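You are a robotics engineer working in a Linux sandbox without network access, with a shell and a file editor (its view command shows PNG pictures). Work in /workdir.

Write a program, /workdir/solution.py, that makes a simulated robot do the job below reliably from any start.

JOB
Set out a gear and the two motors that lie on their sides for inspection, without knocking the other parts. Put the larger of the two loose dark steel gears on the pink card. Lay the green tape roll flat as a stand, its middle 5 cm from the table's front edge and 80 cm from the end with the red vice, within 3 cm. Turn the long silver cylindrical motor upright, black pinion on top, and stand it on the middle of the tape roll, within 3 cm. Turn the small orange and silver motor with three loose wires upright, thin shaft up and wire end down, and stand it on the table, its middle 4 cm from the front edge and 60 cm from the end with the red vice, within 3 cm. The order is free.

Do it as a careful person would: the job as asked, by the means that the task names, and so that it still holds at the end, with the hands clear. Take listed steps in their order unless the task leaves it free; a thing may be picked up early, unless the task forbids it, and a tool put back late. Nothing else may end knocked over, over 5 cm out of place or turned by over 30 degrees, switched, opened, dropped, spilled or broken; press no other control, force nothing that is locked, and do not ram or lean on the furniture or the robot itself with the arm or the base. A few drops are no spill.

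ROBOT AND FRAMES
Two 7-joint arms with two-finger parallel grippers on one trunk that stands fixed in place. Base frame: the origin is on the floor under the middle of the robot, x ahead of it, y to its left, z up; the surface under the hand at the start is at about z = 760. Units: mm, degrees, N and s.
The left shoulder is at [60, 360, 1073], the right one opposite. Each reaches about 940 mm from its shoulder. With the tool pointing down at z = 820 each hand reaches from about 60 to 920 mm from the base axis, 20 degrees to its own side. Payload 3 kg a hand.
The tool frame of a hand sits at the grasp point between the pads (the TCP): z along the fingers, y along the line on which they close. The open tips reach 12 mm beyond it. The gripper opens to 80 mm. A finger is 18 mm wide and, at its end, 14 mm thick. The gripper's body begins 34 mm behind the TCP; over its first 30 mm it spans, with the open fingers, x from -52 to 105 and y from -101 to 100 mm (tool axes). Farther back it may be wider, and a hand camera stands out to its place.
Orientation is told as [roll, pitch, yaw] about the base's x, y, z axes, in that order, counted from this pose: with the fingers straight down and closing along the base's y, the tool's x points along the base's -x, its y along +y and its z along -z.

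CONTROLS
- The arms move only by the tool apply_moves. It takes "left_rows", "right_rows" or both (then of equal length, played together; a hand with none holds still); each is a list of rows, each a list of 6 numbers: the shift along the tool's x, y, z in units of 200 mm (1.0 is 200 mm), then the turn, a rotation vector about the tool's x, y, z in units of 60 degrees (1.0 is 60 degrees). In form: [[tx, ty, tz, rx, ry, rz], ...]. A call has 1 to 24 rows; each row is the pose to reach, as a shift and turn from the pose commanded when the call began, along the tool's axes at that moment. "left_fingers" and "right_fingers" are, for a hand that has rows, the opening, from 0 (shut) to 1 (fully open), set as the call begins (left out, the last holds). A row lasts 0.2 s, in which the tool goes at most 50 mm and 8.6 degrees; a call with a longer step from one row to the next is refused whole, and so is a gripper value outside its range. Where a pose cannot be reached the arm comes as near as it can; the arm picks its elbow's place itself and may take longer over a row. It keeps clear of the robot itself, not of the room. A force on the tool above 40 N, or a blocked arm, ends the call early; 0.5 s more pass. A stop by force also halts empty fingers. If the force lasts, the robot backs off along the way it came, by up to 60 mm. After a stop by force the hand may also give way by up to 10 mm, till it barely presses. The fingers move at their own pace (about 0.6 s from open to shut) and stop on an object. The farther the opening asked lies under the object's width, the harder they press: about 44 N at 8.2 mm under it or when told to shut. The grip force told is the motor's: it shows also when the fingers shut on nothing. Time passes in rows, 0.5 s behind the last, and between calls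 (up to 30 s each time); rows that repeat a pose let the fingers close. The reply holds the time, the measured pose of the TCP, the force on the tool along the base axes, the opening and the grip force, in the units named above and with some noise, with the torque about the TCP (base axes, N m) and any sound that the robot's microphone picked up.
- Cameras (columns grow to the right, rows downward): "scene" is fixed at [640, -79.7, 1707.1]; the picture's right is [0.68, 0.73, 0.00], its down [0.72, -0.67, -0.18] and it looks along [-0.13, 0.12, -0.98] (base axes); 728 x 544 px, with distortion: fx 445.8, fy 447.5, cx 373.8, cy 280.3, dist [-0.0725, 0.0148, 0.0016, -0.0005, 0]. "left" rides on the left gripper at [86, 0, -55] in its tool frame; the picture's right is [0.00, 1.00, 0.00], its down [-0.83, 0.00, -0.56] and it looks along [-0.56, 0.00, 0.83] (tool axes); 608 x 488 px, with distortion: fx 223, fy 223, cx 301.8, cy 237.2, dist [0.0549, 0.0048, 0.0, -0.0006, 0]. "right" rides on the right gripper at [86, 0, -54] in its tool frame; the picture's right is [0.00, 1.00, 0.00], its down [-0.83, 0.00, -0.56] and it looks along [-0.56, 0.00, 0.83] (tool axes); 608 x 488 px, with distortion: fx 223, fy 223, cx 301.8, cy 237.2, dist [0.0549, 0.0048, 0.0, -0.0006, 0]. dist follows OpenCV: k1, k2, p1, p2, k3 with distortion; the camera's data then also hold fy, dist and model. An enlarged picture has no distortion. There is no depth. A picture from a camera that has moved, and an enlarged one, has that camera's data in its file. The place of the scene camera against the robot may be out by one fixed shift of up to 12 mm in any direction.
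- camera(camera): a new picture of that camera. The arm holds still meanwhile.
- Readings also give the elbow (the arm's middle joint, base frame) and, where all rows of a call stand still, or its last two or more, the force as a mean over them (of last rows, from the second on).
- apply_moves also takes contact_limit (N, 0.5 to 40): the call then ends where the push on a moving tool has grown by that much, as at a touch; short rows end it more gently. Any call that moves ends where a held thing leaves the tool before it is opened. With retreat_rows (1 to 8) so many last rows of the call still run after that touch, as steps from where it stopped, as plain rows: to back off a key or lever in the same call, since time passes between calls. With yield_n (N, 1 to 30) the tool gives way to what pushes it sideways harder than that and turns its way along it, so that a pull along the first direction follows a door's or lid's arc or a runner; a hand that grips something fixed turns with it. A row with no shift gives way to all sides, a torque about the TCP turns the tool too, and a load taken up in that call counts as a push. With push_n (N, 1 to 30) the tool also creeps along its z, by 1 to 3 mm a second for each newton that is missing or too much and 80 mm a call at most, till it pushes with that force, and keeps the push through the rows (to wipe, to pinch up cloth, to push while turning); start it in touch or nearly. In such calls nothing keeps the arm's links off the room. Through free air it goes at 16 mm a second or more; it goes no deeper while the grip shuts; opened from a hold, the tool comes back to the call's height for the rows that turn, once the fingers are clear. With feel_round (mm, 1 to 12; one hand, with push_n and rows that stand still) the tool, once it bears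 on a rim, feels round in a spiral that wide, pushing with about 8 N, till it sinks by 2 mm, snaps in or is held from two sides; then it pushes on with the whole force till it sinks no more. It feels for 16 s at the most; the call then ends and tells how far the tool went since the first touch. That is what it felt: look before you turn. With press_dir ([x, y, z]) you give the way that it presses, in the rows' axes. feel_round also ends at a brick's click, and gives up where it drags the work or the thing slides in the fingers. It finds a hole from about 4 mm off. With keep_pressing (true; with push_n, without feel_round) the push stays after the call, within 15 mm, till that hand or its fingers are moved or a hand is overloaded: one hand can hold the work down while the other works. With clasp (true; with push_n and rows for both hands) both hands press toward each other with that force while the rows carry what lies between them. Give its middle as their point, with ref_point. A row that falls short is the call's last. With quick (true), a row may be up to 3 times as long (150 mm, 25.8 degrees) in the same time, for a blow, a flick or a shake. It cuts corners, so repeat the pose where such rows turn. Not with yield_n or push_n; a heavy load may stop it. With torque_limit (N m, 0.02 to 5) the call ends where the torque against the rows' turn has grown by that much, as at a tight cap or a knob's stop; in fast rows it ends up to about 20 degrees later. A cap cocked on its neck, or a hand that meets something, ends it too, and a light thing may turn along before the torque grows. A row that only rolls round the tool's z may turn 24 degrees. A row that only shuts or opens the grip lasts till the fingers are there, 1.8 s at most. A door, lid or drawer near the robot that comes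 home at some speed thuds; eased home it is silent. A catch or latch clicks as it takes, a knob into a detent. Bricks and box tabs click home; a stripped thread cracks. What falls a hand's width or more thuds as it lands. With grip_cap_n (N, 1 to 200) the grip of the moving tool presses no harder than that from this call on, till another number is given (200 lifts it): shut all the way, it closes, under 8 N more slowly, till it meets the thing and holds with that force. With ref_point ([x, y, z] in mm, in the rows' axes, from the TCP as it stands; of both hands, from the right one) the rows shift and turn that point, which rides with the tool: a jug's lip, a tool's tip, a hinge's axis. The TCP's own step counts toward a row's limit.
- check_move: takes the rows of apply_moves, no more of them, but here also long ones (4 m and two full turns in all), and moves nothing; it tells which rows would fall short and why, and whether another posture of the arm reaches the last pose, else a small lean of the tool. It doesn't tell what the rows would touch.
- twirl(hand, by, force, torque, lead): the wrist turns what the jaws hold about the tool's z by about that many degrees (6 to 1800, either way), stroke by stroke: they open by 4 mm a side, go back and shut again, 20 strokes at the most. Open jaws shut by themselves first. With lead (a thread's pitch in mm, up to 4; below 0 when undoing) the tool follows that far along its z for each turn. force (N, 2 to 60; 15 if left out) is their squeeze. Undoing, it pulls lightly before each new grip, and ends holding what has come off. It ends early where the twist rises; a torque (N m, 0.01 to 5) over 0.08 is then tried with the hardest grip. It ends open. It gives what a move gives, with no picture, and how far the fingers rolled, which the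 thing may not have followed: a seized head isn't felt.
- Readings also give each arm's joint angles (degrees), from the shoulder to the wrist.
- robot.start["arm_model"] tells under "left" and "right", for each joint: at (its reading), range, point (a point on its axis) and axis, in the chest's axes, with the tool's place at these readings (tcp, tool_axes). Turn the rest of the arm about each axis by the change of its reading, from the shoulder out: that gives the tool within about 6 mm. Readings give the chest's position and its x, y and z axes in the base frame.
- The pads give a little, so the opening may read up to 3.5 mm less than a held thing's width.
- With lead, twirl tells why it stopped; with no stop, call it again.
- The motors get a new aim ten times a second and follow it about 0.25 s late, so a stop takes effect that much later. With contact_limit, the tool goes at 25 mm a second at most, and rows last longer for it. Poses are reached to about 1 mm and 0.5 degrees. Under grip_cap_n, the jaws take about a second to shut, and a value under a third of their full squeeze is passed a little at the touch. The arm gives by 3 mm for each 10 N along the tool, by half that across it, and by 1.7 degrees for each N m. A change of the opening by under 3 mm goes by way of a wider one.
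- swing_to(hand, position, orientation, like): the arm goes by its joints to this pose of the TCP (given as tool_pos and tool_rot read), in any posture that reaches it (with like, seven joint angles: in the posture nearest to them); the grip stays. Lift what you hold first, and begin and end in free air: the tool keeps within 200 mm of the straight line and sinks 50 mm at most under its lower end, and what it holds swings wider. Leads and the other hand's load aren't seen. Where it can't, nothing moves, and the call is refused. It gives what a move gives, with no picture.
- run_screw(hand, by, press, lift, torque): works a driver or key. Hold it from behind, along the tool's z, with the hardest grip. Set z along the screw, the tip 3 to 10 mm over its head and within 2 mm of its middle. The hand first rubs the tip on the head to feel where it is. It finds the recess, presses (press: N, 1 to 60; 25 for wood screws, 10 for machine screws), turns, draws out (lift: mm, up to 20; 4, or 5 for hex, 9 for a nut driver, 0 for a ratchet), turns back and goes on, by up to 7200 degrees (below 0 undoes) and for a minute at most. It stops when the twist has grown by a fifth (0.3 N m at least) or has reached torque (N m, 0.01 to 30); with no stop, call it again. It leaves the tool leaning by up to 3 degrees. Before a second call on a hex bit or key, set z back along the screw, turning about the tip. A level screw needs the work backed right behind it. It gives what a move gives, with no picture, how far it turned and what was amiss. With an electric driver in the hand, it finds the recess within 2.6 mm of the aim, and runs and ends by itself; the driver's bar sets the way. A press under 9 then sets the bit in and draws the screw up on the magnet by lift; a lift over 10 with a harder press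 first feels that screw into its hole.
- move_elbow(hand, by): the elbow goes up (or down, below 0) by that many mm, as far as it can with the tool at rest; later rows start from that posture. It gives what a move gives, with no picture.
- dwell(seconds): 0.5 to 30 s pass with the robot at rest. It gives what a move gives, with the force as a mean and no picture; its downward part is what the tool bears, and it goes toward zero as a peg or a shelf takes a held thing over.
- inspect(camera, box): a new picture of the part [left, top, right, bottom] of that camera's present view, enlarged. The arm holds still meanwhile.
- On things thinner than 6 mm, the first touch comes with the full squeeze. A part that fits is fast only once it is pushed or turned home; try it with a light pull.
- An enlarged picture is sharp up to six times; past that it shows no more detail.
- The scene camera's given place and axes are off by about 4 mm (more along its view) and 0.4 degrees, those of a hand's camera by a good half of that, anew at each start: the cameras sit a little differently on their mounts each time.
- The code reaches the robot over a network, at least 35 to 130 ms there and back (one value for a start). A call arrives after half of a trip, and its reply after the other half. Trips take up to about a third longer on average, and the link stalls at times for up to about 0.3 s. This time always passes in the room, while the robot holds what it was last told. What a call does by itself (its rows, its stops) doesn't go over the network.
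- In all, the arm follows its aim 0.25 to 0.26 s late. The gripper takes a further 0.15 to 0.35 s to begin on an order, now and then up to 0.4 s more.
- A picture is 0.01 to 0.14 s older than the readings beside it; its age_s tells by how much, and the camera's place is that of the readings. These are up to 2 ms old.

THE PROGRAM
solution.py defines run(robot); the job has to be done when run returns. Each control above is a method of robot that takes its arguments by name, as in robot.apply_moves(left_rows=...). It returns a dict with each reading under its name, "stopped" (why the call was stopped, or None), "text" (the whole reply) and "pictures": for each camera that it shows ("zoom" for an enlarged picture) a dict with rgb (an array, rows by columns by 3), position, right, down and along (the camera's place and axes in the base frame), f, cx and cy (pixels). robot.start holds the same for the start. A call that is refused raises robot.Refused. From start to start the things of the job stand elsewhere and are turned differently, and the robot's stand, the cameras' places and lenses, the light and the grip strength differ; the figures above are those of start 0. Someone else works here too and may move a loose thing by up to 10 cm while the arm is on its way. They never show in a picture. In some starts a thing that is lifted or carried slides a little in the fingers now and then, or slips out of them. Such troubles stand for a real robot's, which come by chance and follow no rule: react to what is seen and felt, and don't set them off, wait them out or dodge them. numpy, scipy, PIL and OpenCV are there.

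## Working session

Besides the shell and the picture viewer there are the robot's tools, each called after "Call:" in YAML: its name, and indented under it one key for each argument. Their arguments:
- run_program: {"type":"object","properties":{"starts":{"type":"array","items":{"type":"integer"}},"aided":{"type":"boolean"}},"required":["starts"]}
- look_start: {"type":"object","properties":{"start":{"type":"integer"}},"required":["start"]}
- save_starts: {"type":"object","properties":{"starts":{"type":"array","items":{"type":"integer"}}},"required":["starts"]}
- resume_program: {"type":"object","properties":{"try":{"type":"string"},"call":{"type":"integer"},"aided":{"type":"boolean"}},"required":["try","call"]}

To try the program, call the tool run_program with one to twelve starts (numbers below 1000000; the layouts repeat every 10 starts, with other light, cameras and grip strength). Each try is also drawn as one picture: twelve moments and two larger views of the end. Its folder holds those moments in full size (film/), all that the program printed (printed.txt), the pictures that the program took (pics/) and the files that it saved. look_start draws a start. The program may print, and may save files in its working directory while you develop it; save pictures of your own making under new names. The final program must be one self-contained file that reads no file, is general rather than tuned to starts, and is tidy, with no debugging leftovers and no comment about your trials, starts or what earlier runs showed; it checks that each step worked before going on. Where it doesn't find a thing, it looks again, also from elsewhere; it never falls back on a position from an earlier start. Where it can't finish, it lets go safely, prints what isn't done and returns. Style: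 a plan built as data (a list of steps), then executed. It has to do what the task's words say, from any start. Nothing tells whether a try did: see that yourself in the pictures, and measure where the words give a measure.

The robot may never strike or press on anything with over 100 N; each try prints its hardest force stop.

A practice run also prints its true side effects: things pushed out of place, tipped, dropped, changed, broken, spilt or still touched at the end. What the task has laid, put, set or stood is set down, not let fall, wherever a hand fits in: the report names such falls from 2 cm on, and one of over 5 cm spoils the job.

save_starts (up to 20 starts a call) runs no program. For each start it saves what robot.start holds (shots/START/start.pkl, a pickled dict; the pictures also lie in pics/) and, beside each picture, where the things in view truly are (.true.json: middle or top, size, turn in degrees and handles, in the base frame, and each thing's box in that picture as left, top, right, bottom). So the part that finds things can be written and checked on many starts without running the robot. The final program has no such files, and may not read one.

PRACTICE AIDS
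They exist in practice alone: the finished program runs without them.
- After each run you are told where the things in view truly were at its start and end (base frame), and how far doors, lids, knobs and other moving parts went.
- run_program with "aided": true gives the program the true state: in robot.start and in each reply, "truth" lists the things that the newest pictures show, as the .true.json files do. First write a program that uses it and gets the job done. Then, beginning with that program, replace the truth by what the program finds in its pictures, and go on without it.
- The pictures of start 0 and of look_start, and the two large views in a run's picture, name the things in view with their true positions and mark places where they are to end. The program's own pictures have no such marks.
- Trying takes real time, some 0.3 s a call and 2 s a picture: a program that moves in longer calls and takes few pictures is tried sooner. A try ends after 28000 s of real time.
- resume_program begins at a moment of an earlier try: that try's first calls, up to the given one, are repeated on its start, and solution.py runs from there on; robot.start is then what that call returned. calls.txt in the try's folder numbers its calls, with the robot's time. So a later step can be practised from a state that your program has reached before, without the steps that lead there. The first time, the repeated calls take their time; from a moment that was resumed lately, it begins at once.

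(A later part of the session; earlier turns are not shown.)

Call:
run_program:
  starts: [20,21,22,23,24,25,26,27,28,29]
  aided: true

```text
start 20: the program crashed; ended at 184 s after 182 calls; force stops 0; side effects: none; picture: runs/008_start20/film.png
truly, at the start (base frame, mm): large spur gear middle [751.0, 267.0, 768.0], turned -169.0 degrees; index card middle [770.0, 70.0, 760.0], turned -90.0 degrees; insulating tape middle [659.0, -13.0, 769.0], turned -86.0 degrees; table front strip top [630.0, -250.0, 760.0], turned -90.0 degrees; brushed motor middle [824.0, -131.0, 779.0], turned 91.0 degrees; brushless motor middle [855.0, -68.0, 775.0], turned 177.0 degrees; hollow-ended pulley middle [838.0, -251.0, 790.0], turned to 0.0 degrees (shut 0.0, open 360.0); five-way motor plug middle [812.0, -266.0, 764.0], turned -13.0 degrees; pinion middle [843.0, -329.0, 790.0], turned to -0.0 degrees (shut 0.0, open 360.0); motor lead middle [817.0, -294.0, 766.0]; ferrite-lead round stepper motor middle [840.0, -251.0, 770.0], turned -91.0 degrees; brass-pinion round stepper motor middle [842.0, -328.0, 771.0], turned -146.0 degrees; vice jaw middle [500.0, 540.0, 830.0], slid to 0.0 (shut 0.0, open 80.0); motor lead middle [871.0, -245.0, 771.0]; pinion middle [892.0, -341.0, 784.0], turned to -0.0 degrees (shut 0.0, open 360.0); pinion middle [903.0, -268.0, 787.0], turned to -0.0 degrees (shut 0.0, open 360.0)
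truly, at the end (base frame, mm): large spur gear middle [770.0, 70.0, 768.0], turned -169.0 degrees; index card middle [770.0, 70.0, 760.0], turned -90.0 degrees; insulating tape middle [550.0, -169.0, 769.0], turned -86.0 degrees; table front strip top [630.0, -250.0, 760.0], turned -90.0 degrees; brushed motor middle [631.0, -369.0, 779.0], turned 90.0 degrees; brushless motor middle [643.0, -129.0, 775.0], turned 157.0 degrees; motor bell middle [650.0, -113.0, 774.0], turned to -0.5 degrees (shut 0.0, open 360.0); phase wire middle [607.0, -117.0, 767.0]; phase wire middle [609.0, -113.0, 766.0]; phase wire middle [610.0, -108.0, 765.0]; pinion middle [667.0, -369.0, 779.0], turned to -0.0 degrees (shut 0.0, open 360.0); hollow-ended pulley middle [838.0, -251.0, 790.0], turned to 0.0 degrees (shut 0.0, open 360.0); five-way motor plug middle [812.0, -266.0, 764.0], turned -13.0 degrees; ferrite-lead round stepper motor middle [840.0, -251.0, 770.0], turned -91.0 degrees; motor lead middle [817.0, -294.0, 766.0]; six-pin plug middle [868.0, -89.0, 764.0], turned -29.0 degrees
truly, parts that move: hollow-ended pulley turns from 0 (shut) to 360 (open) degrees: 0 at the start, 0 to 0 on the way, 0 at the end; pinion turns from 0 (shut) to 360 (open) degrees: -0 at the start, -0 to -0 on the way, -0 at the end; vice jaw slides from 0 (shut) to 80 (open) mm: 0 at the start, 0 to 0 on the way, 0 at the end; pinion turns from 0 (shut) to 360 (open) degrees: -0 at the start, -0 to -0 on the way, -0 at the end; pinion turns from 0 (shut) to 360 (open) degrees: -0 at the start, -0 to -0 on the way, -0 at the end; vice screw bar turns from 0 (shut) to 200 (open) degrees: 0 at the start, 0 to 0 on the way, 0 at the end; parts scale tare button slides from 0 (shut) to 2 (open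) mm: -0 at the start, -0 to -0 on the way, -0 at the end; motor bell turns from 0 (shut) to 360 (open) degrees: 0.1 at the start, -0.5 to 0.1 on the way, -0.5 at the end
              ^^^^^^^^^^^^^^^^^^^^^^^^
<run_path>.Lost: time_s: 182.8
left_tool_pos: [623.6, -138.2, 897.5]
left_tool_rot: [0.0, 18.3, -1.6]
left_ft_force: [-0.2, -0.1, 0.5]
left_moment: [-0.03, 0.01, 0.01]
left_finger_gap: 50.1
left_grip_force: 0.0
left_joint angles: [35.3, 71.3, 10.8, 28.3, 1.0, 95.1, 38.4]
left_elbow: [316.1, 160.0, 1100.8]
left hand out of reach, approached as far as the arm can: row 9 (row 9: the arm is stretched; short by 4.0 mm and 4.0 degrees)
right_tool_pos: [379.4, -479.3, 1042.5]
right_tool_rot: [-0.1, 0.0, 0.1]
right_ft_force: [-0.3, 0.8, -0.6]
right_moment: [-0.04, 0.02, -0.01]
right_finger_gap: 79.6
right_grip_force: 0.0
right_joint angles: [21.4, -45.8, -39.5, 155.4, -30.0, 66.2, 4.5]
right_elbow: [-90.8, -476.5, 1339.4]
left joints allow a turn about the tool's z of: [250.0, -80.0]
chest position: [0.1, 0.2, 1073.0]
chest axes: [[1.0, 0.0, -0.0001], [0.0, 1.0, -0.0002], [0.0001, 0.0002, 1.0]]

During handling of the above exception, another exception occurred:

Traceback (most recent call last):
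  File "solution.py", line 138, in run
    b.move(h,b.cmd[h]+80*UP); b.park(h); overview('lost')
    ~~~~~~^^^^^^^^^^^^^^^^^^
  File "solution.py", line 52, in move
    elif s.st['stopped'] or np.linalg.norm((m-q)[:3])>6: s.cmd[h]=m; raise Lost(s.st['text'])
                                                                     ^^^^^^^^^^^^^^^^^^^^^^^^
<run_path>.Lost: time_s: 183.8
left_tool_pos: [622.1, -136.6, 937.4]
left_tool_rot: [-0.2, 18.0, -1.8]
left_ft_force: [-0.3, 1.3, 0.7]
left_moment: [0.0, -0.01, -0.01]
left_finger_gap: 50.1
left_grip_force: 0.2
left_joint angles: [35.3, 69.0, 11.1, 26.8, 1.0, 98.6, 38.9]
left_elbow: [312.5, 159.1, 1108.3]
left hand out of reach, approached as far as the arm can: row 2 (row 2: the arm is stretched; short by 20.0 mm and 0.0 degrees)
right_tool_pos: [379.2, -479.6, 1042.6]
right_tool_rot: [-0.1, 0.0, 0.1]
right_ft_force: [-0.8, 0.7, -0.5]
right_moment: [0.04, 0.01, -0.03]
right_finger_gap: 79.6
right_grip_force: 0.0
right_joint angles: [21.4, -45.9, -39.5, 155.4, -30.0, 66.3, 4.5]
right_elbow: [-90.8, -476.5, 1339.4]
left joints allow a turn about the tool's z of: [250.0, -80.0]
chest position: [0.0, 0.0, 1073.0]
chest axes: [[1.0, 0.0, 0.0], [0.0, 1.0, 0.0], [0.0, 0.0, 1.0]]

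start 21: the program crashed; ended at 205 s after 212 calls; force stops 0; side effects: none; picture: runs/008_start21/film.png
truly, at the start (base frame, mm): large spur gear middle [600.0, 176.0, 768.0], turned -127.0 degrees; index card middle [772.0, 59.0, 760.0], turned 100.0 degrees; insulating tape middle [664.0, -253.0, 769.0], turned -85.0 degrees; table front strip top [630.0, -250.0, 760.0], turned -90.0 degrees; brushed motor middle [824.0, -131.0, 779.0], turned 91.0 degrees; brushless motor middle [855.0, -68.0, 775.0], turned 177.0 degrees; rubber stamp middle [820.0, 180.0, 794.0], turned -90.0 degrees; phase wire middle [817.0, -60.0, 765.0]; phase wire middle [817.0, -65.0, 766.0]; phase wire middle [817.0, -70.0, 767.0]; motor bell middle [856.0, -50.0, 774.0], turned to 0.1 degrees (shut 0.0, open 360.0); five-way motor plug middle [812.0, -266.0, 764.0], turned -13.0 degrees; motor lead middle [817.0, -294.0, 766.0]; hollow-ended pulley middle [838.0, -251.0, 790.0], turned to 0.0 degrees (shut 0.0, open 360.0); vice jaw middle [500.0, 540.0, 830.0], slid to 0.0 (shut 0.0, open 80.0); pinion middle [843.0, -329.0, 790.0], turned to -0.0 degrees (shut 0.0, open 360.0)
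truly, at the end (base frame, mm): large spur gear middle [772.0, 59.0, 768.0], turned -124.0 degrees; index card middle [772.0, 59.0, 760.0], turned 100.0 degrees; insulating tape middle [551.0, -167.0, 769.0], turned -85.0 degrees; table front strip top [630.0, -250.0, 760.0], turned -90.0 degrees; brushed motor middle [630.0, -368.0, 779.0], turned 90.0 degrees; brushless motor middle [642.0, -125.0, 775.0], turned 155.0 degrees; motor bell middle [650.0, -110.0, 774.0], turned to 0.0 degrees (shut 0.0, open 360.0); phase wire middle [607.0, -113.0, 767.0]; phase wire middle [609.0, -108.0, 766.0]; phase wire middle [610.0, -104.0, 765.0]; pinion middle [667.0, -368.0, 779.0], turned to -0.0 degrees (shut 0.0, open 360.0); hollow-ended pulley middle [838.0, -251.0, 790.0], turned to 0.0 degrees (shut 0.0, open 360.0); five-way motor plug middle [812.0, -266.0, 764.0], turned -13.0 degrees; ferrite-lead round stepper motor middle [840.0, -251.0, 770.0], turned -91.0 degrees; motor lead middle [817.0, -294.0, 766.0]; six-pin plug middle [868.0, -89.0, 764.0], turned -29.0 degrees
truly, parts that move: motor bell turns from 0 (shut) to 360 (open) degrees: 0.1 at the start, 0 to 0.1 on the way, 0 at the end; hollow-ended pulley turns from 0 (shut) to 360 (open) degrees: 0 at the start, 0 to 0 on the way, 0 at the end; vice jaw slides from 0 (shut) to 80 (open) mm: 0 at the start, 0 to 0 on the way, 0 at the end; pinion turns from 0 (shut) to 360 (open) degrees: -0 at the start, -0 to -0 on the way, -0 at the end; vice screw bar turns from 0 (shut) to 200 (open) degrees: 0 at the start, 0 to 0 on the way, 0 at the end; parts scale tare button slides from 0 (shut) to 2 (open) mm: -0 at the start, -0 to -0 on the way, -0 at the end; large flanged pulley turns from 0 (shut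) to 360 (open) degrees: 0 at the start, 0 to 0 on the way, 0 at the end; pinion turns from 0 (shut) to 360 (open) degrees: -0 at the start, -0 to -0 on the way, -0 at the end
                          ^^^^^^^^^^^^^^^^^^^^^^^^
<run_path>.Lost: time_s: 203.6
left_tool_pos: [623.0, -144.4, 905.9]
left_tool_rot: [-0.2, 15.3, -11.6]
left_ft_force: [-0.8, -0.4, -0.3]
left_moment: [0.04, 0.0, 0.02]
left_finger_gap: 49.9
left_grip_force: 0.0
left_joint angles: [38.0, 70.8, 6.2, 27.5, 1.7, 95.1, 29.1]
left_elbow: [311.1, 152.6, 1098.4]
left hand out of reach, approached as far as the arm can: row 8 (row 8: the arm is stretched; short by 7.0 mm and 7.0 degrees)
right_tool_pos: [381.5, -478.2, 1042.3]
right_tool_rot: [0.1, -0.1, 0.2]
right_ft_force: [-1.1, 0.5, -0.2]
right_moment: [-0.01, 0.0, -0.02]
right_finger_gap: 79.9
right_grip_force: 0.1
right_joint angles: [23.8, -46.6, -41.4, 155.0, -31.5, 66.9, 5.9]
right_elbow: [-88.4, -486.5, 1336.2]
left joints allow a turn about the tool's z of: [240.0, -90.0]
chest position: [-0.1, 0.0, 1073.0]
chest axes: [[1.0, 0.0, 0.0], [0.0, 1.0, 0.0], [0.0, 0.0, 1.0]]

During handling of the above exception, another exception occurred:

Traceback (most recent call last):
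  File "solution.py", line 138, in run
    b.move(h,b.cmd[h]+80*UP); b.park(h); overview('lost')
    ~~~~~~^^^^^^^^^^^^^^^^^^
  File "solution.py", line 52, in move
    elif s.st['stopped'] or np.linalg.norm((m-q)[:3])>6: s.cmd[h]=m; raise Lost(s.st['text'])
                                                                     ^^^^^^^^^^^^^^^^^^^^^^^^
<run_path>.Lost: time_s: 204.6
left_tool_pos: [620.4, -141.6, 935.0]
left_tool_rot: [-0.2, 15.3, -11.7]
left_ft_force: [0.6, 0.2, -0.3]
left_moment: [0.0, 0.0, 0.0]
left_finger_gap: 49.9
left_grip_force: 0.0
left_joint angles: [38.2, 71.8, 6.5, 21.4, 1.4, 100.2, 29.5]
left_elbow: [310.1, 151.7, 1095.8]
left hand out of reach, approached as far as the arm can: row 2 (row 2: the arm is stretched; short by 29.0 mm and 0.0 degrees)
right_tool_pos: [381.4, -478.2, 1042.3]
right_tool_rot: [0.1, -0.1, 0.2]
right_ft_force: [0.2, -0.6, -1.0]
right_moment: [0.0, 0.01, 0.0]
right_finger_gap: 79.9
right_grip_force: 0.1
right_joint angles: [23.8, -46.7, -41.4, 155.0, -31.5, 66.9, 5.9]
right_elbow: [-88.4, -486.5, 1336.2]
left joints allow a turn about the tool's z of: [240.0, -90.0]
chest position: [-0.2, 0.0, 1073.0]
chest axes: [[1.0, 0.0, 0.0001], [0.0, 1.0, 0.0], [-0.0001, 0.0, 1.0]]

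start 22: the program ran to its end; ended at 335 s after 360 calls; force stops 0; side effects: none; picture: runs/008_start22/film.png
truly, at the start (base frame, mm): large spur gear middle [557.0, 165.0, 768.0], turned -47.0 degrees; index card middle [778.0, 70.0, 760.0], turned -85.0 degrees; insulating tape middle [666.0, -231.0, 769.0], turned -173.0 degrees; table front strip top [630.0, -200.0, 760.0], turned -90.0 degrees; brushed motor middle [824.0, -81.0, 779.0], turned 91.0 degrees; brushless motor middle [855.0, -18.0, 775.0], turned 177.0 degrees; hollow-ended pulley middle [838.0, -201.0, 790.0], turned to 0.0 degrees (shut 0.0, open 360.0); five-way motor plug middle [812.0, -216.0, 764.0], turned -13.0 degrees; motor lead middle [817.0, -244.0, 766.0]; pinion middle [843.0, -279.0, 790.0], turned to -0.0 degrees (shut 0.0, open 360.0); ferrite-lead round stepper motor middle [840.0, -201.0, 770.0], turned -91.0 degrees; brass-pinion round stepper motor middle [842.0, -278.0, 771.0], turned -146.0 degrees; motor lead middle [871.0, -195.0, 771.0]; end-stop lead middle [897.0, -287.0, 782.0]; pinion middle [903.0, -218.0, 787.0], turned to -0.0 degrees (shut 0.0, open 360.0); black-faced round stepper motor middle [891.0, -288.0, 768.0], turned -160.0 degrees
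truly, at the end (base frame, mm): large spur gear middle [779.0, 71.0, 768.0], turned -52.0 degrees; index card middle [778.0, 70.0, 760.0], turned -85.0 degrees; insulating tape middle [550.0, -120.0, 769.0], turned -179.0 degrees; table front strip top [630.0, -200.0, 760.0], turned -90.0 degrees; brushed motor middle [550.0, -122.0, 804.0], turned 136.0 degrees; brushless motor middle [543.0, 80.0, 764.0], turned 114.0 degrees; vice screw bar middle [425.0, 590.0, 806.0], turned to 0.0 degrees (shut 0.0, open 200.0); vice jaw middle [500.0, 590.0, 830.0], slid to 0.0 (shut 0.0, open 80.0); pinion middle [550.0, -122.0, 841.0], turned to 0.0 degrees (shut 0.0, open 360.0)
truly, parts that move: hollow-ended pulley turns from 0 (shut) to 360 (open) degrees: 0 at the start, 0 to 0 on the way, 0 at the end; pinion turns from 0 (shut) to 360 (open) degrees: -0 at the start, -0 to -0 on the way, -0 at the end; pinion turns from 0 (shut) to 360 (open) degrees: -0 at the start, -0 to -0 on the way, -0 at the end; vice screw bar turns from 0 (shut) to 200 (open) degrees: 0 at the start, 0 to 0 on the way, 0 at the end; vice jaw slides from 0 (shut) to 80 (open) mm: 0 at the start, 0 to 0 on the way, 0 at the end; pinion turns from 0 (shut) to 360 (open) degrees: -0 at the start, -0 to -0 on the way, 0 at the end; parts scale tare button slides from 0 (shut) to 2 (open) mm: -0 at the start, -0 to -0 on the way, -0 at the end; motor bell turns from 0 (shut) to 360 (open) degrees: 0.1 at the start, -8 to 0.7 on the way, -7.4 at the end
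 103.3, -14.3] 57.9 0.0 295.2  []
move right [652.8, -338.4, 779.9, -0.2, 45.0, 57.0] [155.3, -67.5, -127.8, 82.5, -69.9, 102.9, -14.1] 57.9 0.0 296.9  []
move right [652.7, -338.4, 779.9, -0.2, 45.0, 57.0] [155.3, -67.5, -127.7, 82.5, -69.9, 102.8, -14.1] 36.8 34.9 298.5 INHAND long [-1.  -0.1  0.3] tilt 90 []
move right [653.2, -338.7, 809.7, -0.2, 45.0, 57.1] [154.2, -64.8, -126.0, 83.7, -68.7, 104.7, -14.8] 36.8 35.0 299.5 INHAND long [-1.5  0.5  0.8] tilt 90 []
move right [548.6, -211.9, 824.4, -0.4, -45.2, -14.5] [122.0, -59.9, -107.3, 144.7, -133.2, 70.2, 118.2] 36.8 34.9 304.7 INHAND long [-1.4  0.2  0.6] tilt 0 []
move right [548.1, -121.4, 820.8, 0.0, -45.2, -14.9] [134.1, -75.8, -104.6, 138.6, -134.4, 86.6, 115.4] 36.8 34.6 306.1 INHAND long [-2.3 -0.   0.6] tilt 0 []
move left [609.7, 121.5, 900.1, -0.1, -22.1, -104.5] [141.6, -40.4, -119.7, 117.5, -18.8, 41.1, -75.4] 79.8 0.0 310.7 INHAND long [-202.9    3.5  166.7] tilt 0 []
move right [548.8, -121.7, 803.8, -0.1, -45.1, -14.9] [135.2, -76.4, -107.0, 137.6, -136.1, 85.8, 116.3] 36.8 34.9 314.8 INHAND long [-1.8 -0.   0.1] tilt 0 ["stopped in row 17 (right hand): the force on the tool changed by as much as was asked; the commanded pose now lies on the row's line, as far along as the tool got"]
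move right [548.8, -121.7, 803.8, -0.1, -45.1, -14.9] [135.2, -76.4, -107.0, 137.6, -136.1, 85.8, 116.3] 59.8 0.0 316.4 INHAND long [-1.1 -0.   0.8] tilt 0 []
move right [518.1, -113.7, 835.5, 0.0, -45.1, -14.9] [133.0, -78.9, -101.4, 143.2, -134.0, 92.6, 115.4] 59.8 0.1 317.6  []
move right [518.0, -113.7, 886.0, 0.0, -45.0, -14.9] [130.5, -77.7, -94.0, 144.8, -128.1, 94.5, 112.4] 59.8 0.0 318.5  []
move left [609.6, 121.1, 938.6, 0.0, -22.0, -104.4] [138.0, -37.6, -114.8, 117.1, -16.6, 45.0, -75.2] 79.8 0.1 319.6  []
move left [377.0, 479.3, 1039.3, 0.0, 0.1, 0.5] [18.9, -45.1, -37.5, 155.9, -28.3, 65.6, 3.6] 79.8 0.0 324.1  []
move right [485.8, -153.2, 915.1, 0.0, 5.0, 26.0] [122.6, -81.1, -84.9, 131.5, -76.2, 91.2, 48.3] 79.8 0.0 327.1  []
move right [524.5, -72.6, 914.3, -0.1, 5.2, 25.9] [138.9, -80.3, -87.6, 117.0, -76.3, 91.2, 50.0] 79.8 0.1 328.3  []
move right [572.7, -169.4, 915.5, 0.0, 5.0, 25.9] [127.9, -80.6, -87.2, 117.0, -77.2, 92.2, 39.1] 79.8 0.0 330.4  []
move right [573.1, -170.6, 940.1, 0.0, 5.0, 25.9] [127.7, -79.0, -84.9, 116.4, -74.8, 93.5, 38.7] 79.8 0.0 331.5  []
move right [377.9, -479.9, 1039.8, 0.0, -0.1, 0.1] [55.2, -82.3, -59.0, 151.0, -59.0, 97.5, 30.2] 79.8 0.1 334.6  []

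start 23: the program crashed; ended at 187 s after 193 calls; force stops 0; side effects: outrunner on the floor; outrunner wire on the floor; outrunner wire on the floor; outrunner wire on the floor; outrunner was dropped, not set down; picture: runs/008_start23/film.png
truly, at the start (base frame, mm): large spur gear middle [524.0, 31.0, 768.0], turned -143.0 degrees; index card middle [728.0, 92.0, 760.0], turned -110.0 degrees; insulating tape middle [637.0, -245.0, 769.0], turned 6.0 degrees; table front strip top [580.0, -200.0, 760.0], turned -90.0 degrees; brushed motor middle [774.0, -81.0, 779.0], turned 91.0 degrees; brushless motor middle [805.0, -18.0, 775.0], turned 177.0 degrees; rubber stamp middle [770.0, 230.0, 794.0], turned -90.0 degrees; pinion middle [793.0, -279.0, 790.0], turned to -0.0 degrees (shut 0.0, open 360.0); hollow-ended pulley middle [788.0, -201.0, 790.0], turned to 0.0 degrees (shut 0.0, open 360.0); motor lead middle [767.0, -244.0, 766.0]; five-way motor plug middle [762.0, -216.0, 764.0], turned -13.0 degrees; brass-pinion round stepper motor middle [792.0, -278.0, 771.0], turned -146.0 degrees; phase wire middle [767.0, -10.0, 765.0]; phase wire middle [767.0, -15.0, 766.0]; phase wire middle [767.0, -20.0, 767.0]; ferrite-lead round stepper motor middle [790.0, -201.0, 770.0], turned -91.0 degrees
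truly, at the end (base frame, mm): large spur gear middle [727.0, 93.0, 768.0], turned -143.0 degrees; index card middle [728.0, 92.0, 760.0], turned -110.0 degrees; insulating tape middle [500.0, -118.0, 769.0], turned 6.0 degrees; table front strip top [580.0, -200.0, 760.0], turned -90.0 degrees; brushed motor middle [581.0, -317.0, 779.0], turned 90.0 degrees; brushless motor middle [403.0, 77.0, 426.0], turned 154.0 degrees; rubber stamp middle [770.0, 230.0, 794.0], turned -90.0 degrees; six-pin plug middle [818.0, -39.0, 764.0], turned -29.0 degrees; motor lead middle [828.0, -23.0, 764.0]; pinion middle [618.0, -317.0, 779.0], turned to -0.0 degrees (shut 0.0, open 360.0); large flanged pulley middle [874.0, -19.0, 814.0], turned to 0.0 degrees (shut 0.0, open 360.0); black-pulley large stepper motor middle [871.0, -19.0, 781.0], turned -90.0 degrees; five-way motor plug middle [762.0, -216.0, 764.0], turned -13.0 degrees; hollow-ended pulley middle [788.0, -201.0, 790.0], turned to 0.0 degrees (shut 0.0, open 360.0); brass gear middle [875.0, -75.0, 818.0], turned to 0.0 degrees (shut 0.0, open 360.0); motor lead middle [836.0, -138.0, 771.0]
truly, parts that move: pinion turns from 0 (shut) to 360 (open) degrees: -0 at the start, -0 to -0 on the way, -0 at the end; hollow-ended pulley turns from 0 (shut) to 360 (open) degrees: 0 at the start, 0 to 0 on the way, 0 at the end; pinion turns from 0 (shut) to 360 (open) degrees: -0 at the start, -0 to -0 on the way, -0 at the end; pinion turns from 0 (shut) to 360 (open) degrees: -0 at the start, -0 to -0 on the way, -0 at the end; pinion turns from 0 (shut) to 360 (open) degrees: -0 at the start, -0 to -0 on the way, -0 at the end; vice jaw slides from 0 (shut) to 80 (open) mm: 0 at the start, 0 to 0 on the way,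 0 at the end; vice screw bar turns from 0 (shut) to 200 (open) degrees: 0 at the start, 0 to 0 on the way, 0 at the end; parts scale tare button slides from 0 (shut) to 2 (open) mm: -0 at the start, -0 to -0 on the way, -0 at the end
check',False); b.park(h)
    ~~~~~~^^^^^^^^^^^
  File "solution.py", line 52, in move
    elif s.st['stopped'] or np.linalg.norm((m-q)[:3])>6: s.cmd[h]=m; raise Lost(s.st['text'])
                                                                     ^^^^^^^^^^^^^^^^^^^^^^^^
<run_path>.Lost: time_s: 185.9
left_tool_pos: [488.6, 76.6, 812.2]
left_tool_rot: [-1.0, -45.1, 20.6]
left_ft_force: [2.7, -3.7, 18.8]
left_moment: [-0.12, -0.02, -0.06]
left_finger_gap: 3.2
left_grip_force: 21.3
left_joint angles: [108.1, 53.1, -63.5, 143.2, -22.8, -3.3, 104.7]
left_elbow: [46.3, 73.0, 1230.4]
right_tool_pos: [379.8, -479.4, 1043.6]
right_tool_rot: [0.2, -0.1, -0.2]
right_ft_force: [-0.8, 0.3, 0.5]
right_moment: [-0.01, 0.02, -0.01]
right_finger_gap: 80.0
right_grip_force: 0.1
right_joint angles: [19.5, -44.8, -37.9, 155.4, -28.2, 65.5, 3.4]
right_elbow: [-90.5, -468.0, 1343.2]
left joints allow a turn about the tool's z of: [350.0, -90.0]
chest position: [-0.4, -0.1, 1073.0]
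chest axes: [[1.0, 0.0, 0.0003], [0.0, 1.0, 0.0002], [-0.0003, -0.0002, 1.0]]

During handling of the above exception, another exception occurred:

Traceback (most recent call last):
  File "solution.py", line 138, in run
    b.move(h,b.cmd[h]+80*UP); b.park(h); overview('lost')
    ~~~~~~^^^^^^^^^^^^^^^^^^
  File "solution.py", line 52, in move
    elif s.st['stopped'] or np.linalg.norm((m-q)[:3])>6: s.cmd[h]=m; raise Lost(s.st['text'])
                                                                     ^^^^^^^^^^^^^^^^^^^^^^^^
<run_path>.Lost: time_s: 187.2
left_tool_pos: [489.0, 79.8, 885.5]
left_tool_rot: [0.1, -44.9, 19.9]
left_ft_force: [0.6, -0.7, 0.3]
left_moment: [-0.02, -0.03, 0.03]
left_finger_gap: 0.0
left_grip_force: 15.7
left_joint angles: [117.3, 43.2, -74.6, 146.8, -20.2, 4.0, 93.7]
left_elbow: [21.6, 115.7, 1287.3]
right_tool_pos: [380.2, -479.1, 1043.6]
right_tool_rot: [0.2, -0.1, -0.2]
right_ft_force: [0.5, 0.2, -0.1]
right_moment: [-0.03, -0.02, -0.01]
right_finger_gap: 80.0
right_grip_force: 0.1
right_joint angles: [19.6, -44.8, -37.9, 155.4, -28.2, 65.5, 3.4]
right_elbow: [-90.5, -468.0, 1343.2]
left joints allow a turn about the tool's z of: [340.0, -90.0]
chest position: [-0.1, 0.0, 1073.0]
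chest axes: [[1.0, 0.0, 0.0], [0.0, 1.0, 0.0001], [0.0, -0.0001, 1.0]]

start 24: the program ran to its end; ended at 273 s after 274 calls; force stops 0; side effects: none; picture: runs/008_start24/film.png
truly, at the start (base frame, mm): large spur gear middle [522.0, 368.0, 768.0], turned 137.0 degrees; index card middle [670.0, 120.0, 760.0], turned -90.0 degrees; insulating tape middle [505.0, -301.0, 769.0], turned 98.0 degrees; table front strip top [530.0, -200.0, 760.0], turned -90.0 degrees; brushed motor middle [724.0, -81.0, 779.0], turned 91.0 degrees; brushless motor middle [755.0, -18.0, 775.0], turned 177.0 degrees; pinion middle [743.0, -279.0, 790.0], turned to -0.0 degrees (shut 0.0, open 360.0); hollow-ended pulley middle [738.0, -201.0, 790.0], turned to 0.0 degrees (shut 0.0, open 360.0); motor lead middle [717.0, -244.0, 766.0]; five-way motor plug middle [712.0, -216.0, 764.0], turned -13.0 degrees; brass-pinion round stepper motor middle [742.0, -278.0, 771.0], turned -146.0 degrees; ferrite-lead round stepper motor middle [740.0, -201.0, 770.0], turned -91.0 degrees; end-stop lead middle [797.0, -287.0, 782.0]; motor lead middle [771.0, -195.0, 771.0]; pinion middle [803.0, -218.0, 787.0], turned to -0.0 degrees (shut 0.0, open 360.0); black-faced round stepper motor middle [791.0, -288.0, 768.0], turned -160.0 degrees
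truly, at the end (base frame, mm): large spur gear middle [670.0, 120.0, 768.0], turned 137.0 degrees; index card middle [670.0, 120.0, 760.0], turned -90.0 degrees; insulating tape middle [451.0, -120.0, 769.0], turned 98.0 degrees; table front strip top [530.0, -200.0, 760.0], turned -90.0 degrees; brushed motor middle [451.0, -119.0, 804.0], turned 41.0 degrees; brushless motor middle [442.0, 78.0, 764.0], turned 113.0 degrees; vice jaw middle [400.0, 590.0, 830.0], slid to 0.0 (shut 0.0, open 80.0); pinion middle [451.0, -119.0, 841.0], turned to 0.0 degrees (shut 0.0, open 360.0)
truly, parts that move: pinion turns from 0 (shut) to 360 (open) degrees: -0 at the start, -0 to -0 on the way, -0 at the end; hollow-ended pulley turns from 0 (shut) to 360 (open) degrees: 0 at the start, 0 to 0 on the way, 0 at the end; pinion turns from 0 (shut) to 360 (open) degrees: -0 at the start, -0 to -0 on the way, -0 at the end; vice jaw slides from 0 (shut) to 80 (open) mm: 0 at the start, 0 to 0 on the way, 0 at the end; vice screw bar turns from 0 (shut) to 200 (open) degrees: 0 at the start, 0 to 0 on the way, 0 at the end; pinion turns from 0 (shut) to 360 (open) degrees: -0 at the start, -0 to -0 on the way, 0 at the end; parts scale tare button slides from 0 (shut) to 2 (open) mm: -0 at the start, -0 to -0 on the way, -0 at the end; motor bell turns from 0 (shut) to 360 (open) degrees: 0.1 at the start, -0.1 to 0.6 on the way, -0.1 at the end
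.1, 45.0, -55.6] [22.2, 52.6, -35.5, 94.6, 56.7, 88.6, 17.3] 57.9 0.1 232.5  []
move right [618.4, -324.1, 778.8, -0.1, 45.0, -55.6] [22.5, 52.7, -35.2, 95.1, 56.9, 88.0, 17.1] 57.9 0.0 234.3  []
move right [618.4, -324.2, 778.8, -0.1, 45.0, -55.6] [22.5, 52.7, -35.2, 95.1, 56.9, 87.9, 17.1] 36.9 28.2 236.1 INHAND long [-0.6  0.  -0.9] tilt 90 []
move right [617.9, -325.0, 808.4, -0.2, 45.0, -55.6] [23.1, 49.1, -36.2, 96.5, 55.1, 89.3, 18.4] 36.9 28.3 237.3 INHAND long [-1.3  0.3 -0.8] tilt 90 []
move right [450.6, -208.9, 824.9, 0.0, -44.9, -15.0] [88.2, 37.4, -40.2, 161.8, 37.1, -33.1, 37.5] 36.9 27.9 241.7 INHAND long [-1.   0.  -0.5] tilt 0 []
move right [450.9, -118.6, 822.9, 0.0, -44.9, -15.1] [108.9, 47.1, -47.7, 150.3, 56.0, -14.6, 32.4] 36.9 28.0 243.2 INHAND long [-0.9 -0.4 -0.7] tilt 0 []
move left [511.1, 119.9, 899.1, -0.3, -21.8, -105.0] [119.2, -67.4, -96.9, 132.6, -60.8, 53.6, -44.9] 79.9 0.0 247.9 INHAND long [-200.5    4.6  162.1] tilt 0 []
move right [451.7, -119.3, 803.8, 0.0, -44.8, -15.0] [103.9, 48.1, -43.0, 149.0, 54.6, -17.5, 34.1] 36.9 28.0 252.3 INHAND long [-1.   0.4 -0.8] tilt 0 ["stopped in row 18 (right hand): the force on the tool changed by as much as was asked; the commanded pose now lies on the row's line, as far along as the tool got"]
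move right [450.9, -118.8, 803.5, 0.0, -44.8, -15.0] [104.1, 48.2, -43.0, 149.0, 54.7, -17.5, 34.1] 60.1 0.1 254.2 INHAND long [-0.4 -0.1 -0.3] tilt 0 []
move right [419.7, -111.3, 835.5, 0.1, -44.7, -15.1] [121.7, 48.8, -53.6, 153.4, 61.4, -8.4, 32.9] 60.1 0.0 255.3  []
move right [419.4, -110.5, 885.0, 0.0, -44.7, -15.0] [135.5, 51.1, -68.5, 156.4, 59.5, 2.0, 32.3] 60.1 0.1 256.3  []
move left [510.2, 118.8, 939.1, -0.3, -21.8, -104.9] [117.4, -66.0, -91.5, 132.4, -56.5, 56.8, -45.1] 79.9 0.0 257.6  []
move left [382.3, 479.5, 1041.5, 0.3, 0.2, 0.1] [41.5, -61.4, -53.9, 152.4, -46.4, 79.6, 19.3] 79.9 0.0 262.2  []
move right [391.1, -153.9, 914.8, -0.1, 4.8, 31.3] [145.5, 23.3, -109.9, 152.3, 31.3, 45.7, -22.3] 79.8 0.1 265.5  []
move right [423.9, -71.3, 913.4, -0.2, 4.9, 31.2] [119.7, 16.3, -80.5, 139.3, 23.6, 45.5, -10.1] 79.8 0.0 266.9  []
move right [479.5, -165.7, 914.3, 0.2, 5.1, 31.3] [106.8, 15.0, -81.0, 139.7, 20.7, 45.1, -21.4] 79.8 0.1 268.6  []
move right [480.4, -164.7, 939.6, 0.2, 5.1, 31.3] [117.6, 13.7, -92.5, 138.8, 17.9, 48.4, -19.5] 79.8 0.1 269.8  []
move right [379.5, -477.1, 1040.4, 0.1, 0.2, -0.2] [122.4, 43.6, -144.4, 155.6, 26.3, 64.9, -41.9] 79.8 0.1 272.8  []

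start 25: the program ran to its end; ended at 244 s after 256 calls; force stops 0; side effects: none; picture: runs/008_start25/film.png
truly, at the start (base frame, mm): large spur gear middle [458.0, 147.0, 768.0], turned -172.0 degrees; index card middle [681.0, 100.0, 760.0], turned 79.0 degrees; insulating tape middle [438.0, -253.0, 769.0], turned 114.0 degrees; table front strip top [530.0, -200.0, 760.0], turned -90.0 degrees; brushed motor middle [724.0, -81.0, 779.0], turned 91.0 degrees; brushless motor middle [755.0, -18.0, 775.0], turned 177.0 degrees; rubber stamp middle [720.0, 230.0, 794.0], turned -90.0 degrees; hollow-ended pulley middle [738.0, -201.0, 790.0], turned to 0.0 degrees (shut 0.0, open 360.0); five-way motor plug middle [712.0, -216.0, 764.0], turned -13.0 degrees; motor lead middle [717.0, -244.0, 766.0]; pinion middle [743.0, -279.0, 790.0], turned to -0.0 degrees (shut 0.0, open 360.0); ferrite-lead round stepper motor middle [740.0, -201.0, 770.0], turned -91.0 degrees; brass-pinion round stepper motor middle [742.0, -278.0, 771.0], turned -146.0 degrees; motor lead middle [771.0, -195.0, 771.0]; pinion middle [803.0, -218.0, 787.0], turned to -0.0 degrees (shut 0.0, open 360.0); pinion middle [792.0, -291.0, 784.0], turned to -0.0 degrees (shut 0.0, open 360.0)
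truly, at the end (base frame, mm): large spur gear middle [681.0, 100.0, 768.0], turned -171.0 degrees; index card middle [681.0, 100.0, 760.0], turned 79.0 degrees; insulating tape middle [450.0, -121.0, 769.0], turned 114.0 degrees; table front strip top [530.0, -200.0, 760.0], turned -90.0 degrees; brushed motor middle [451.0, -123.0, 804.0], turned 75.0 degrees; brushless motor middle [442.0, 80.0, 764.0], turned 113.0 degrees; vice jaw middle [400.0, 590.0, 830.0], slid to 0.0 (shut 0.0, open 80.0); vice screw bar middle [325.0, 590.0, 806.0], turned to 0.0 degrees (shut 0.0, open 200.0); pinion middle [451.0, -123.0, 841.0], turned to 0.0 degrees (shut 0.0, open 360.0)
truly, parts that move: hollow-ended pulley turns from 0 (shut) to 360 (open) degrees: 0 at the start, 0 to 0 on the way, 0 at the end; pinion turns from 0 (shut) to 360 (open) degrees: -0 at the start, -0 to -0 on the way, -0 at the end; pinion turns from 0 (shut) to 360 (open) degrees: -0 at the start, -0 to -0 on the way, -0 at the end; pinion turns from 0 (shut) to 360 (open) degrees: -0 at the start, -0 to -0 on the way, -0 at the end; vice jaw slides from 0 (shut) to 80 (open) mm: 0 at the start, 0 to 0 on the way, 0 at the end; vice screw bar turns from 0 (shut) to 200 (open) degrees: 0 at the start, 0 to 0 on the way, 0 at the end; parts scale tare button slides from 0 (shut) to 2 (open) mm: -0 at the start, -0 to -0 on the way, -0 at the end; motor bell turns from 0 (shut) to 360 (open) degrees: 0.1 at the start, -2.5 to 0.3 on the way, -2.5 at the end
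.1] [34.7, 47.9, -34.6, 102.5, 24.2, 85.2, -13.9] 57.7 0.1 206.3  []
move right [529.9, -322.2, 779.6, -0.1, 44.8, -0.1] [34.7, 48.0, -34.5, 103.1, 24.3, 84.5, -14.0] 57.7 0.0 208.1  []
move right [529.9, -321.9, 779.7, -0.1, 44.8, -0.1] [34.7, 48.0, -34.4, 103.1, 24.3, 84.5, -14.0] 36.7 44.0 209.6 INHAND long [-0.6 -0.1  0.4] tilt 90 []
move right [530.0, -321.9, 810.2, -0.1, 44.9, -0.1] [35.5, 44.3, -35.5, 104.2, 22.5, 86.7, -13.2] 36.7 44.0 210.7 INHAND long [-0.8 -0.1  0.8] tilt 90 []
move right [450.3, -210.9, 825.5, -0.1, -45.2, -14.8] [89.9, 38.4, -42.2, 162.5, 34.7, -33.0, 40.2] 36.6 44.2 214.8 INHAND long [-0.4 -0.8  1. ] tilt 0 []
move right [451.1, -121.6, 821.1, -0.2, -45.1, -14.9] [108.8, 47.4, -48.2, 151.3, 51.6, -15.2, 36.5] 36.6 44.2 216.2 INHAND long [-0.7 -0.2  0.8] tilt 0 []
move left [509.0, 119.6, 899.1, -0.3, -22.2, -104.8] [119.0, -66.9, -97.1, 133.0, -60.3, 52.7, -44.8] 80.1 0.1 220.8 INHAND long [-200.5    6.5  166.2] tilt 0 []
move right [450.2, -122.3, 804.2, -0.1, -45.2, -14.9] [104.9, 48.5, -44.1, 150.3, 50.7, -17.8, 38.1] 36.6 44.0 224.9 INHAND long [-1.1  0.5 -0. ] tilt 0 ["stopped in row 17 (right hand): the force on the tool changed by as much as was asked; the commanded pose now lies on the row's line, as far along as the tool got"]
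move right [450.2, -122.3, 804.2, -0.1, -45.2, -14.9] [104.9, 48.5, -44.1, 150.3, 50.7, -17.8, 38.1] 59.6 0.0 226.6 INHAND long [-0.6 -0.5  0.8] tilt 0 []
move right [419.9, -113.8, 837.0, 0.0, -45.1, -14.9] [121.8, 48.4, -54.2, 154.6, 57.1, -9.1, 36.5] 59.6 0.0 227.6  []
move right [417.9, -113.8, 886.7, -0.1, -45.0, -14.8] [135.7, 49.9, -69.0, 157.6, 56.2, 0.7, 34.8] 59.6 0.0 228.5  []
move left [509.4, 120.4, 939.4, -0.2, -22.1, -104.7] [116.9, -65.5, -91.5, 132.8, -56.0, 56.2, -45.3] 80.1 0.2 229.6  []
move left [378.2, 479.7, 1039.7, -0.1, 0.3, -0.1] [40.5, -61.6, -53.7, 153.1, -46.0, 79.4, 18.5] 80.1 0.0 234.2  []
move right [390.3, -160.2, 915.2, 0.0, 5.0, 31.5] [145.9, 23.8, -111.0, 152.9, 31.6, 46.0, -23.5] 79.9 0.0 237.3  []
move right [421.2, -75.2, 915.2, -0.2, 5.2, 31.4] [121.9, 16.3, -82.9, 139.8, 23.4, 46.0, -10.3] 79.9 0.1 238.6  []
move right [478.8, -170.3, 914.7, 0.1, 5.0, 31.4] [107.6, 14.1, -82.1, 140.3, 19.4, 44.5, -21.1] 79.9 0.1 240.0  []
move right [479.0, -170.9, 940.3, -0.1, 4.9, 31.4] [120.1, 14.2, -95.4, 139.6, 18.2, 48.2, -20.4] 79.9 0.1 241.0  []
move right [379.8, -479.8, 1040.9, -0.1, 0.1, -0.1] [122.1, 43.5, -144.4, 155.5, 26.2, 64.6, -42.3] 79.9 0.1 244.0  []

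start 26: the program ran to its end; ended at 259 s after 256 calls; force stops 0; side effects: none; picture: runs/008_start26/film.png
truly, at the start (base frame, mm): large spur gear middle [513.0, 137.0, 768.0], turned 73.0 degrees; index card middle [670.0, 170.0, 760.0], turned -90.0 degrees; insulating tape middle [499.0, -16.0, 769.0], turned 143.0 degrees; table front strip top [530.0, -150.0, 760.0], turned -90.0 degrees; brushed motor middle [724.0, -31.0, 779.0], turned 91.0 degrees; brushless motor middle [755.0, 32.0, 775.0], turned 177.0 degrees; hollow-ended pulley middle [738.0, -151.0, 790.0], turned to 0.0 degrees (shut 0.0, open 360.0); five-way motor plug middle [712.0, -166.0, 764.0], turned -13.0 degrees; pinion middle [743.0, -229.0, 790.0], turned to -0.0 degrees (shut 0.0, open 360.0); ferrite-lead round stepper motor middle [740.0, -151.0, 770.0], turned -91.0 degrees; motor lead middle [717.0, -194.0, 766.0]; brass-pinion round stepper motor middle [742.0, -228.0, 771.0], turned -146.0 degrees; motor lead middle [771.0, -145.0, 771.0]; pinion middle [803.0, -168.0, 787.0], turned to -0.0 degrees (shut 0.0, open 360.0); pinion middle [760.0, -30.0, 779.0], turned to -0.0 degrees (shut 0.0, open 360.0); motor lead middle [786.0, -88.0, 771.0]
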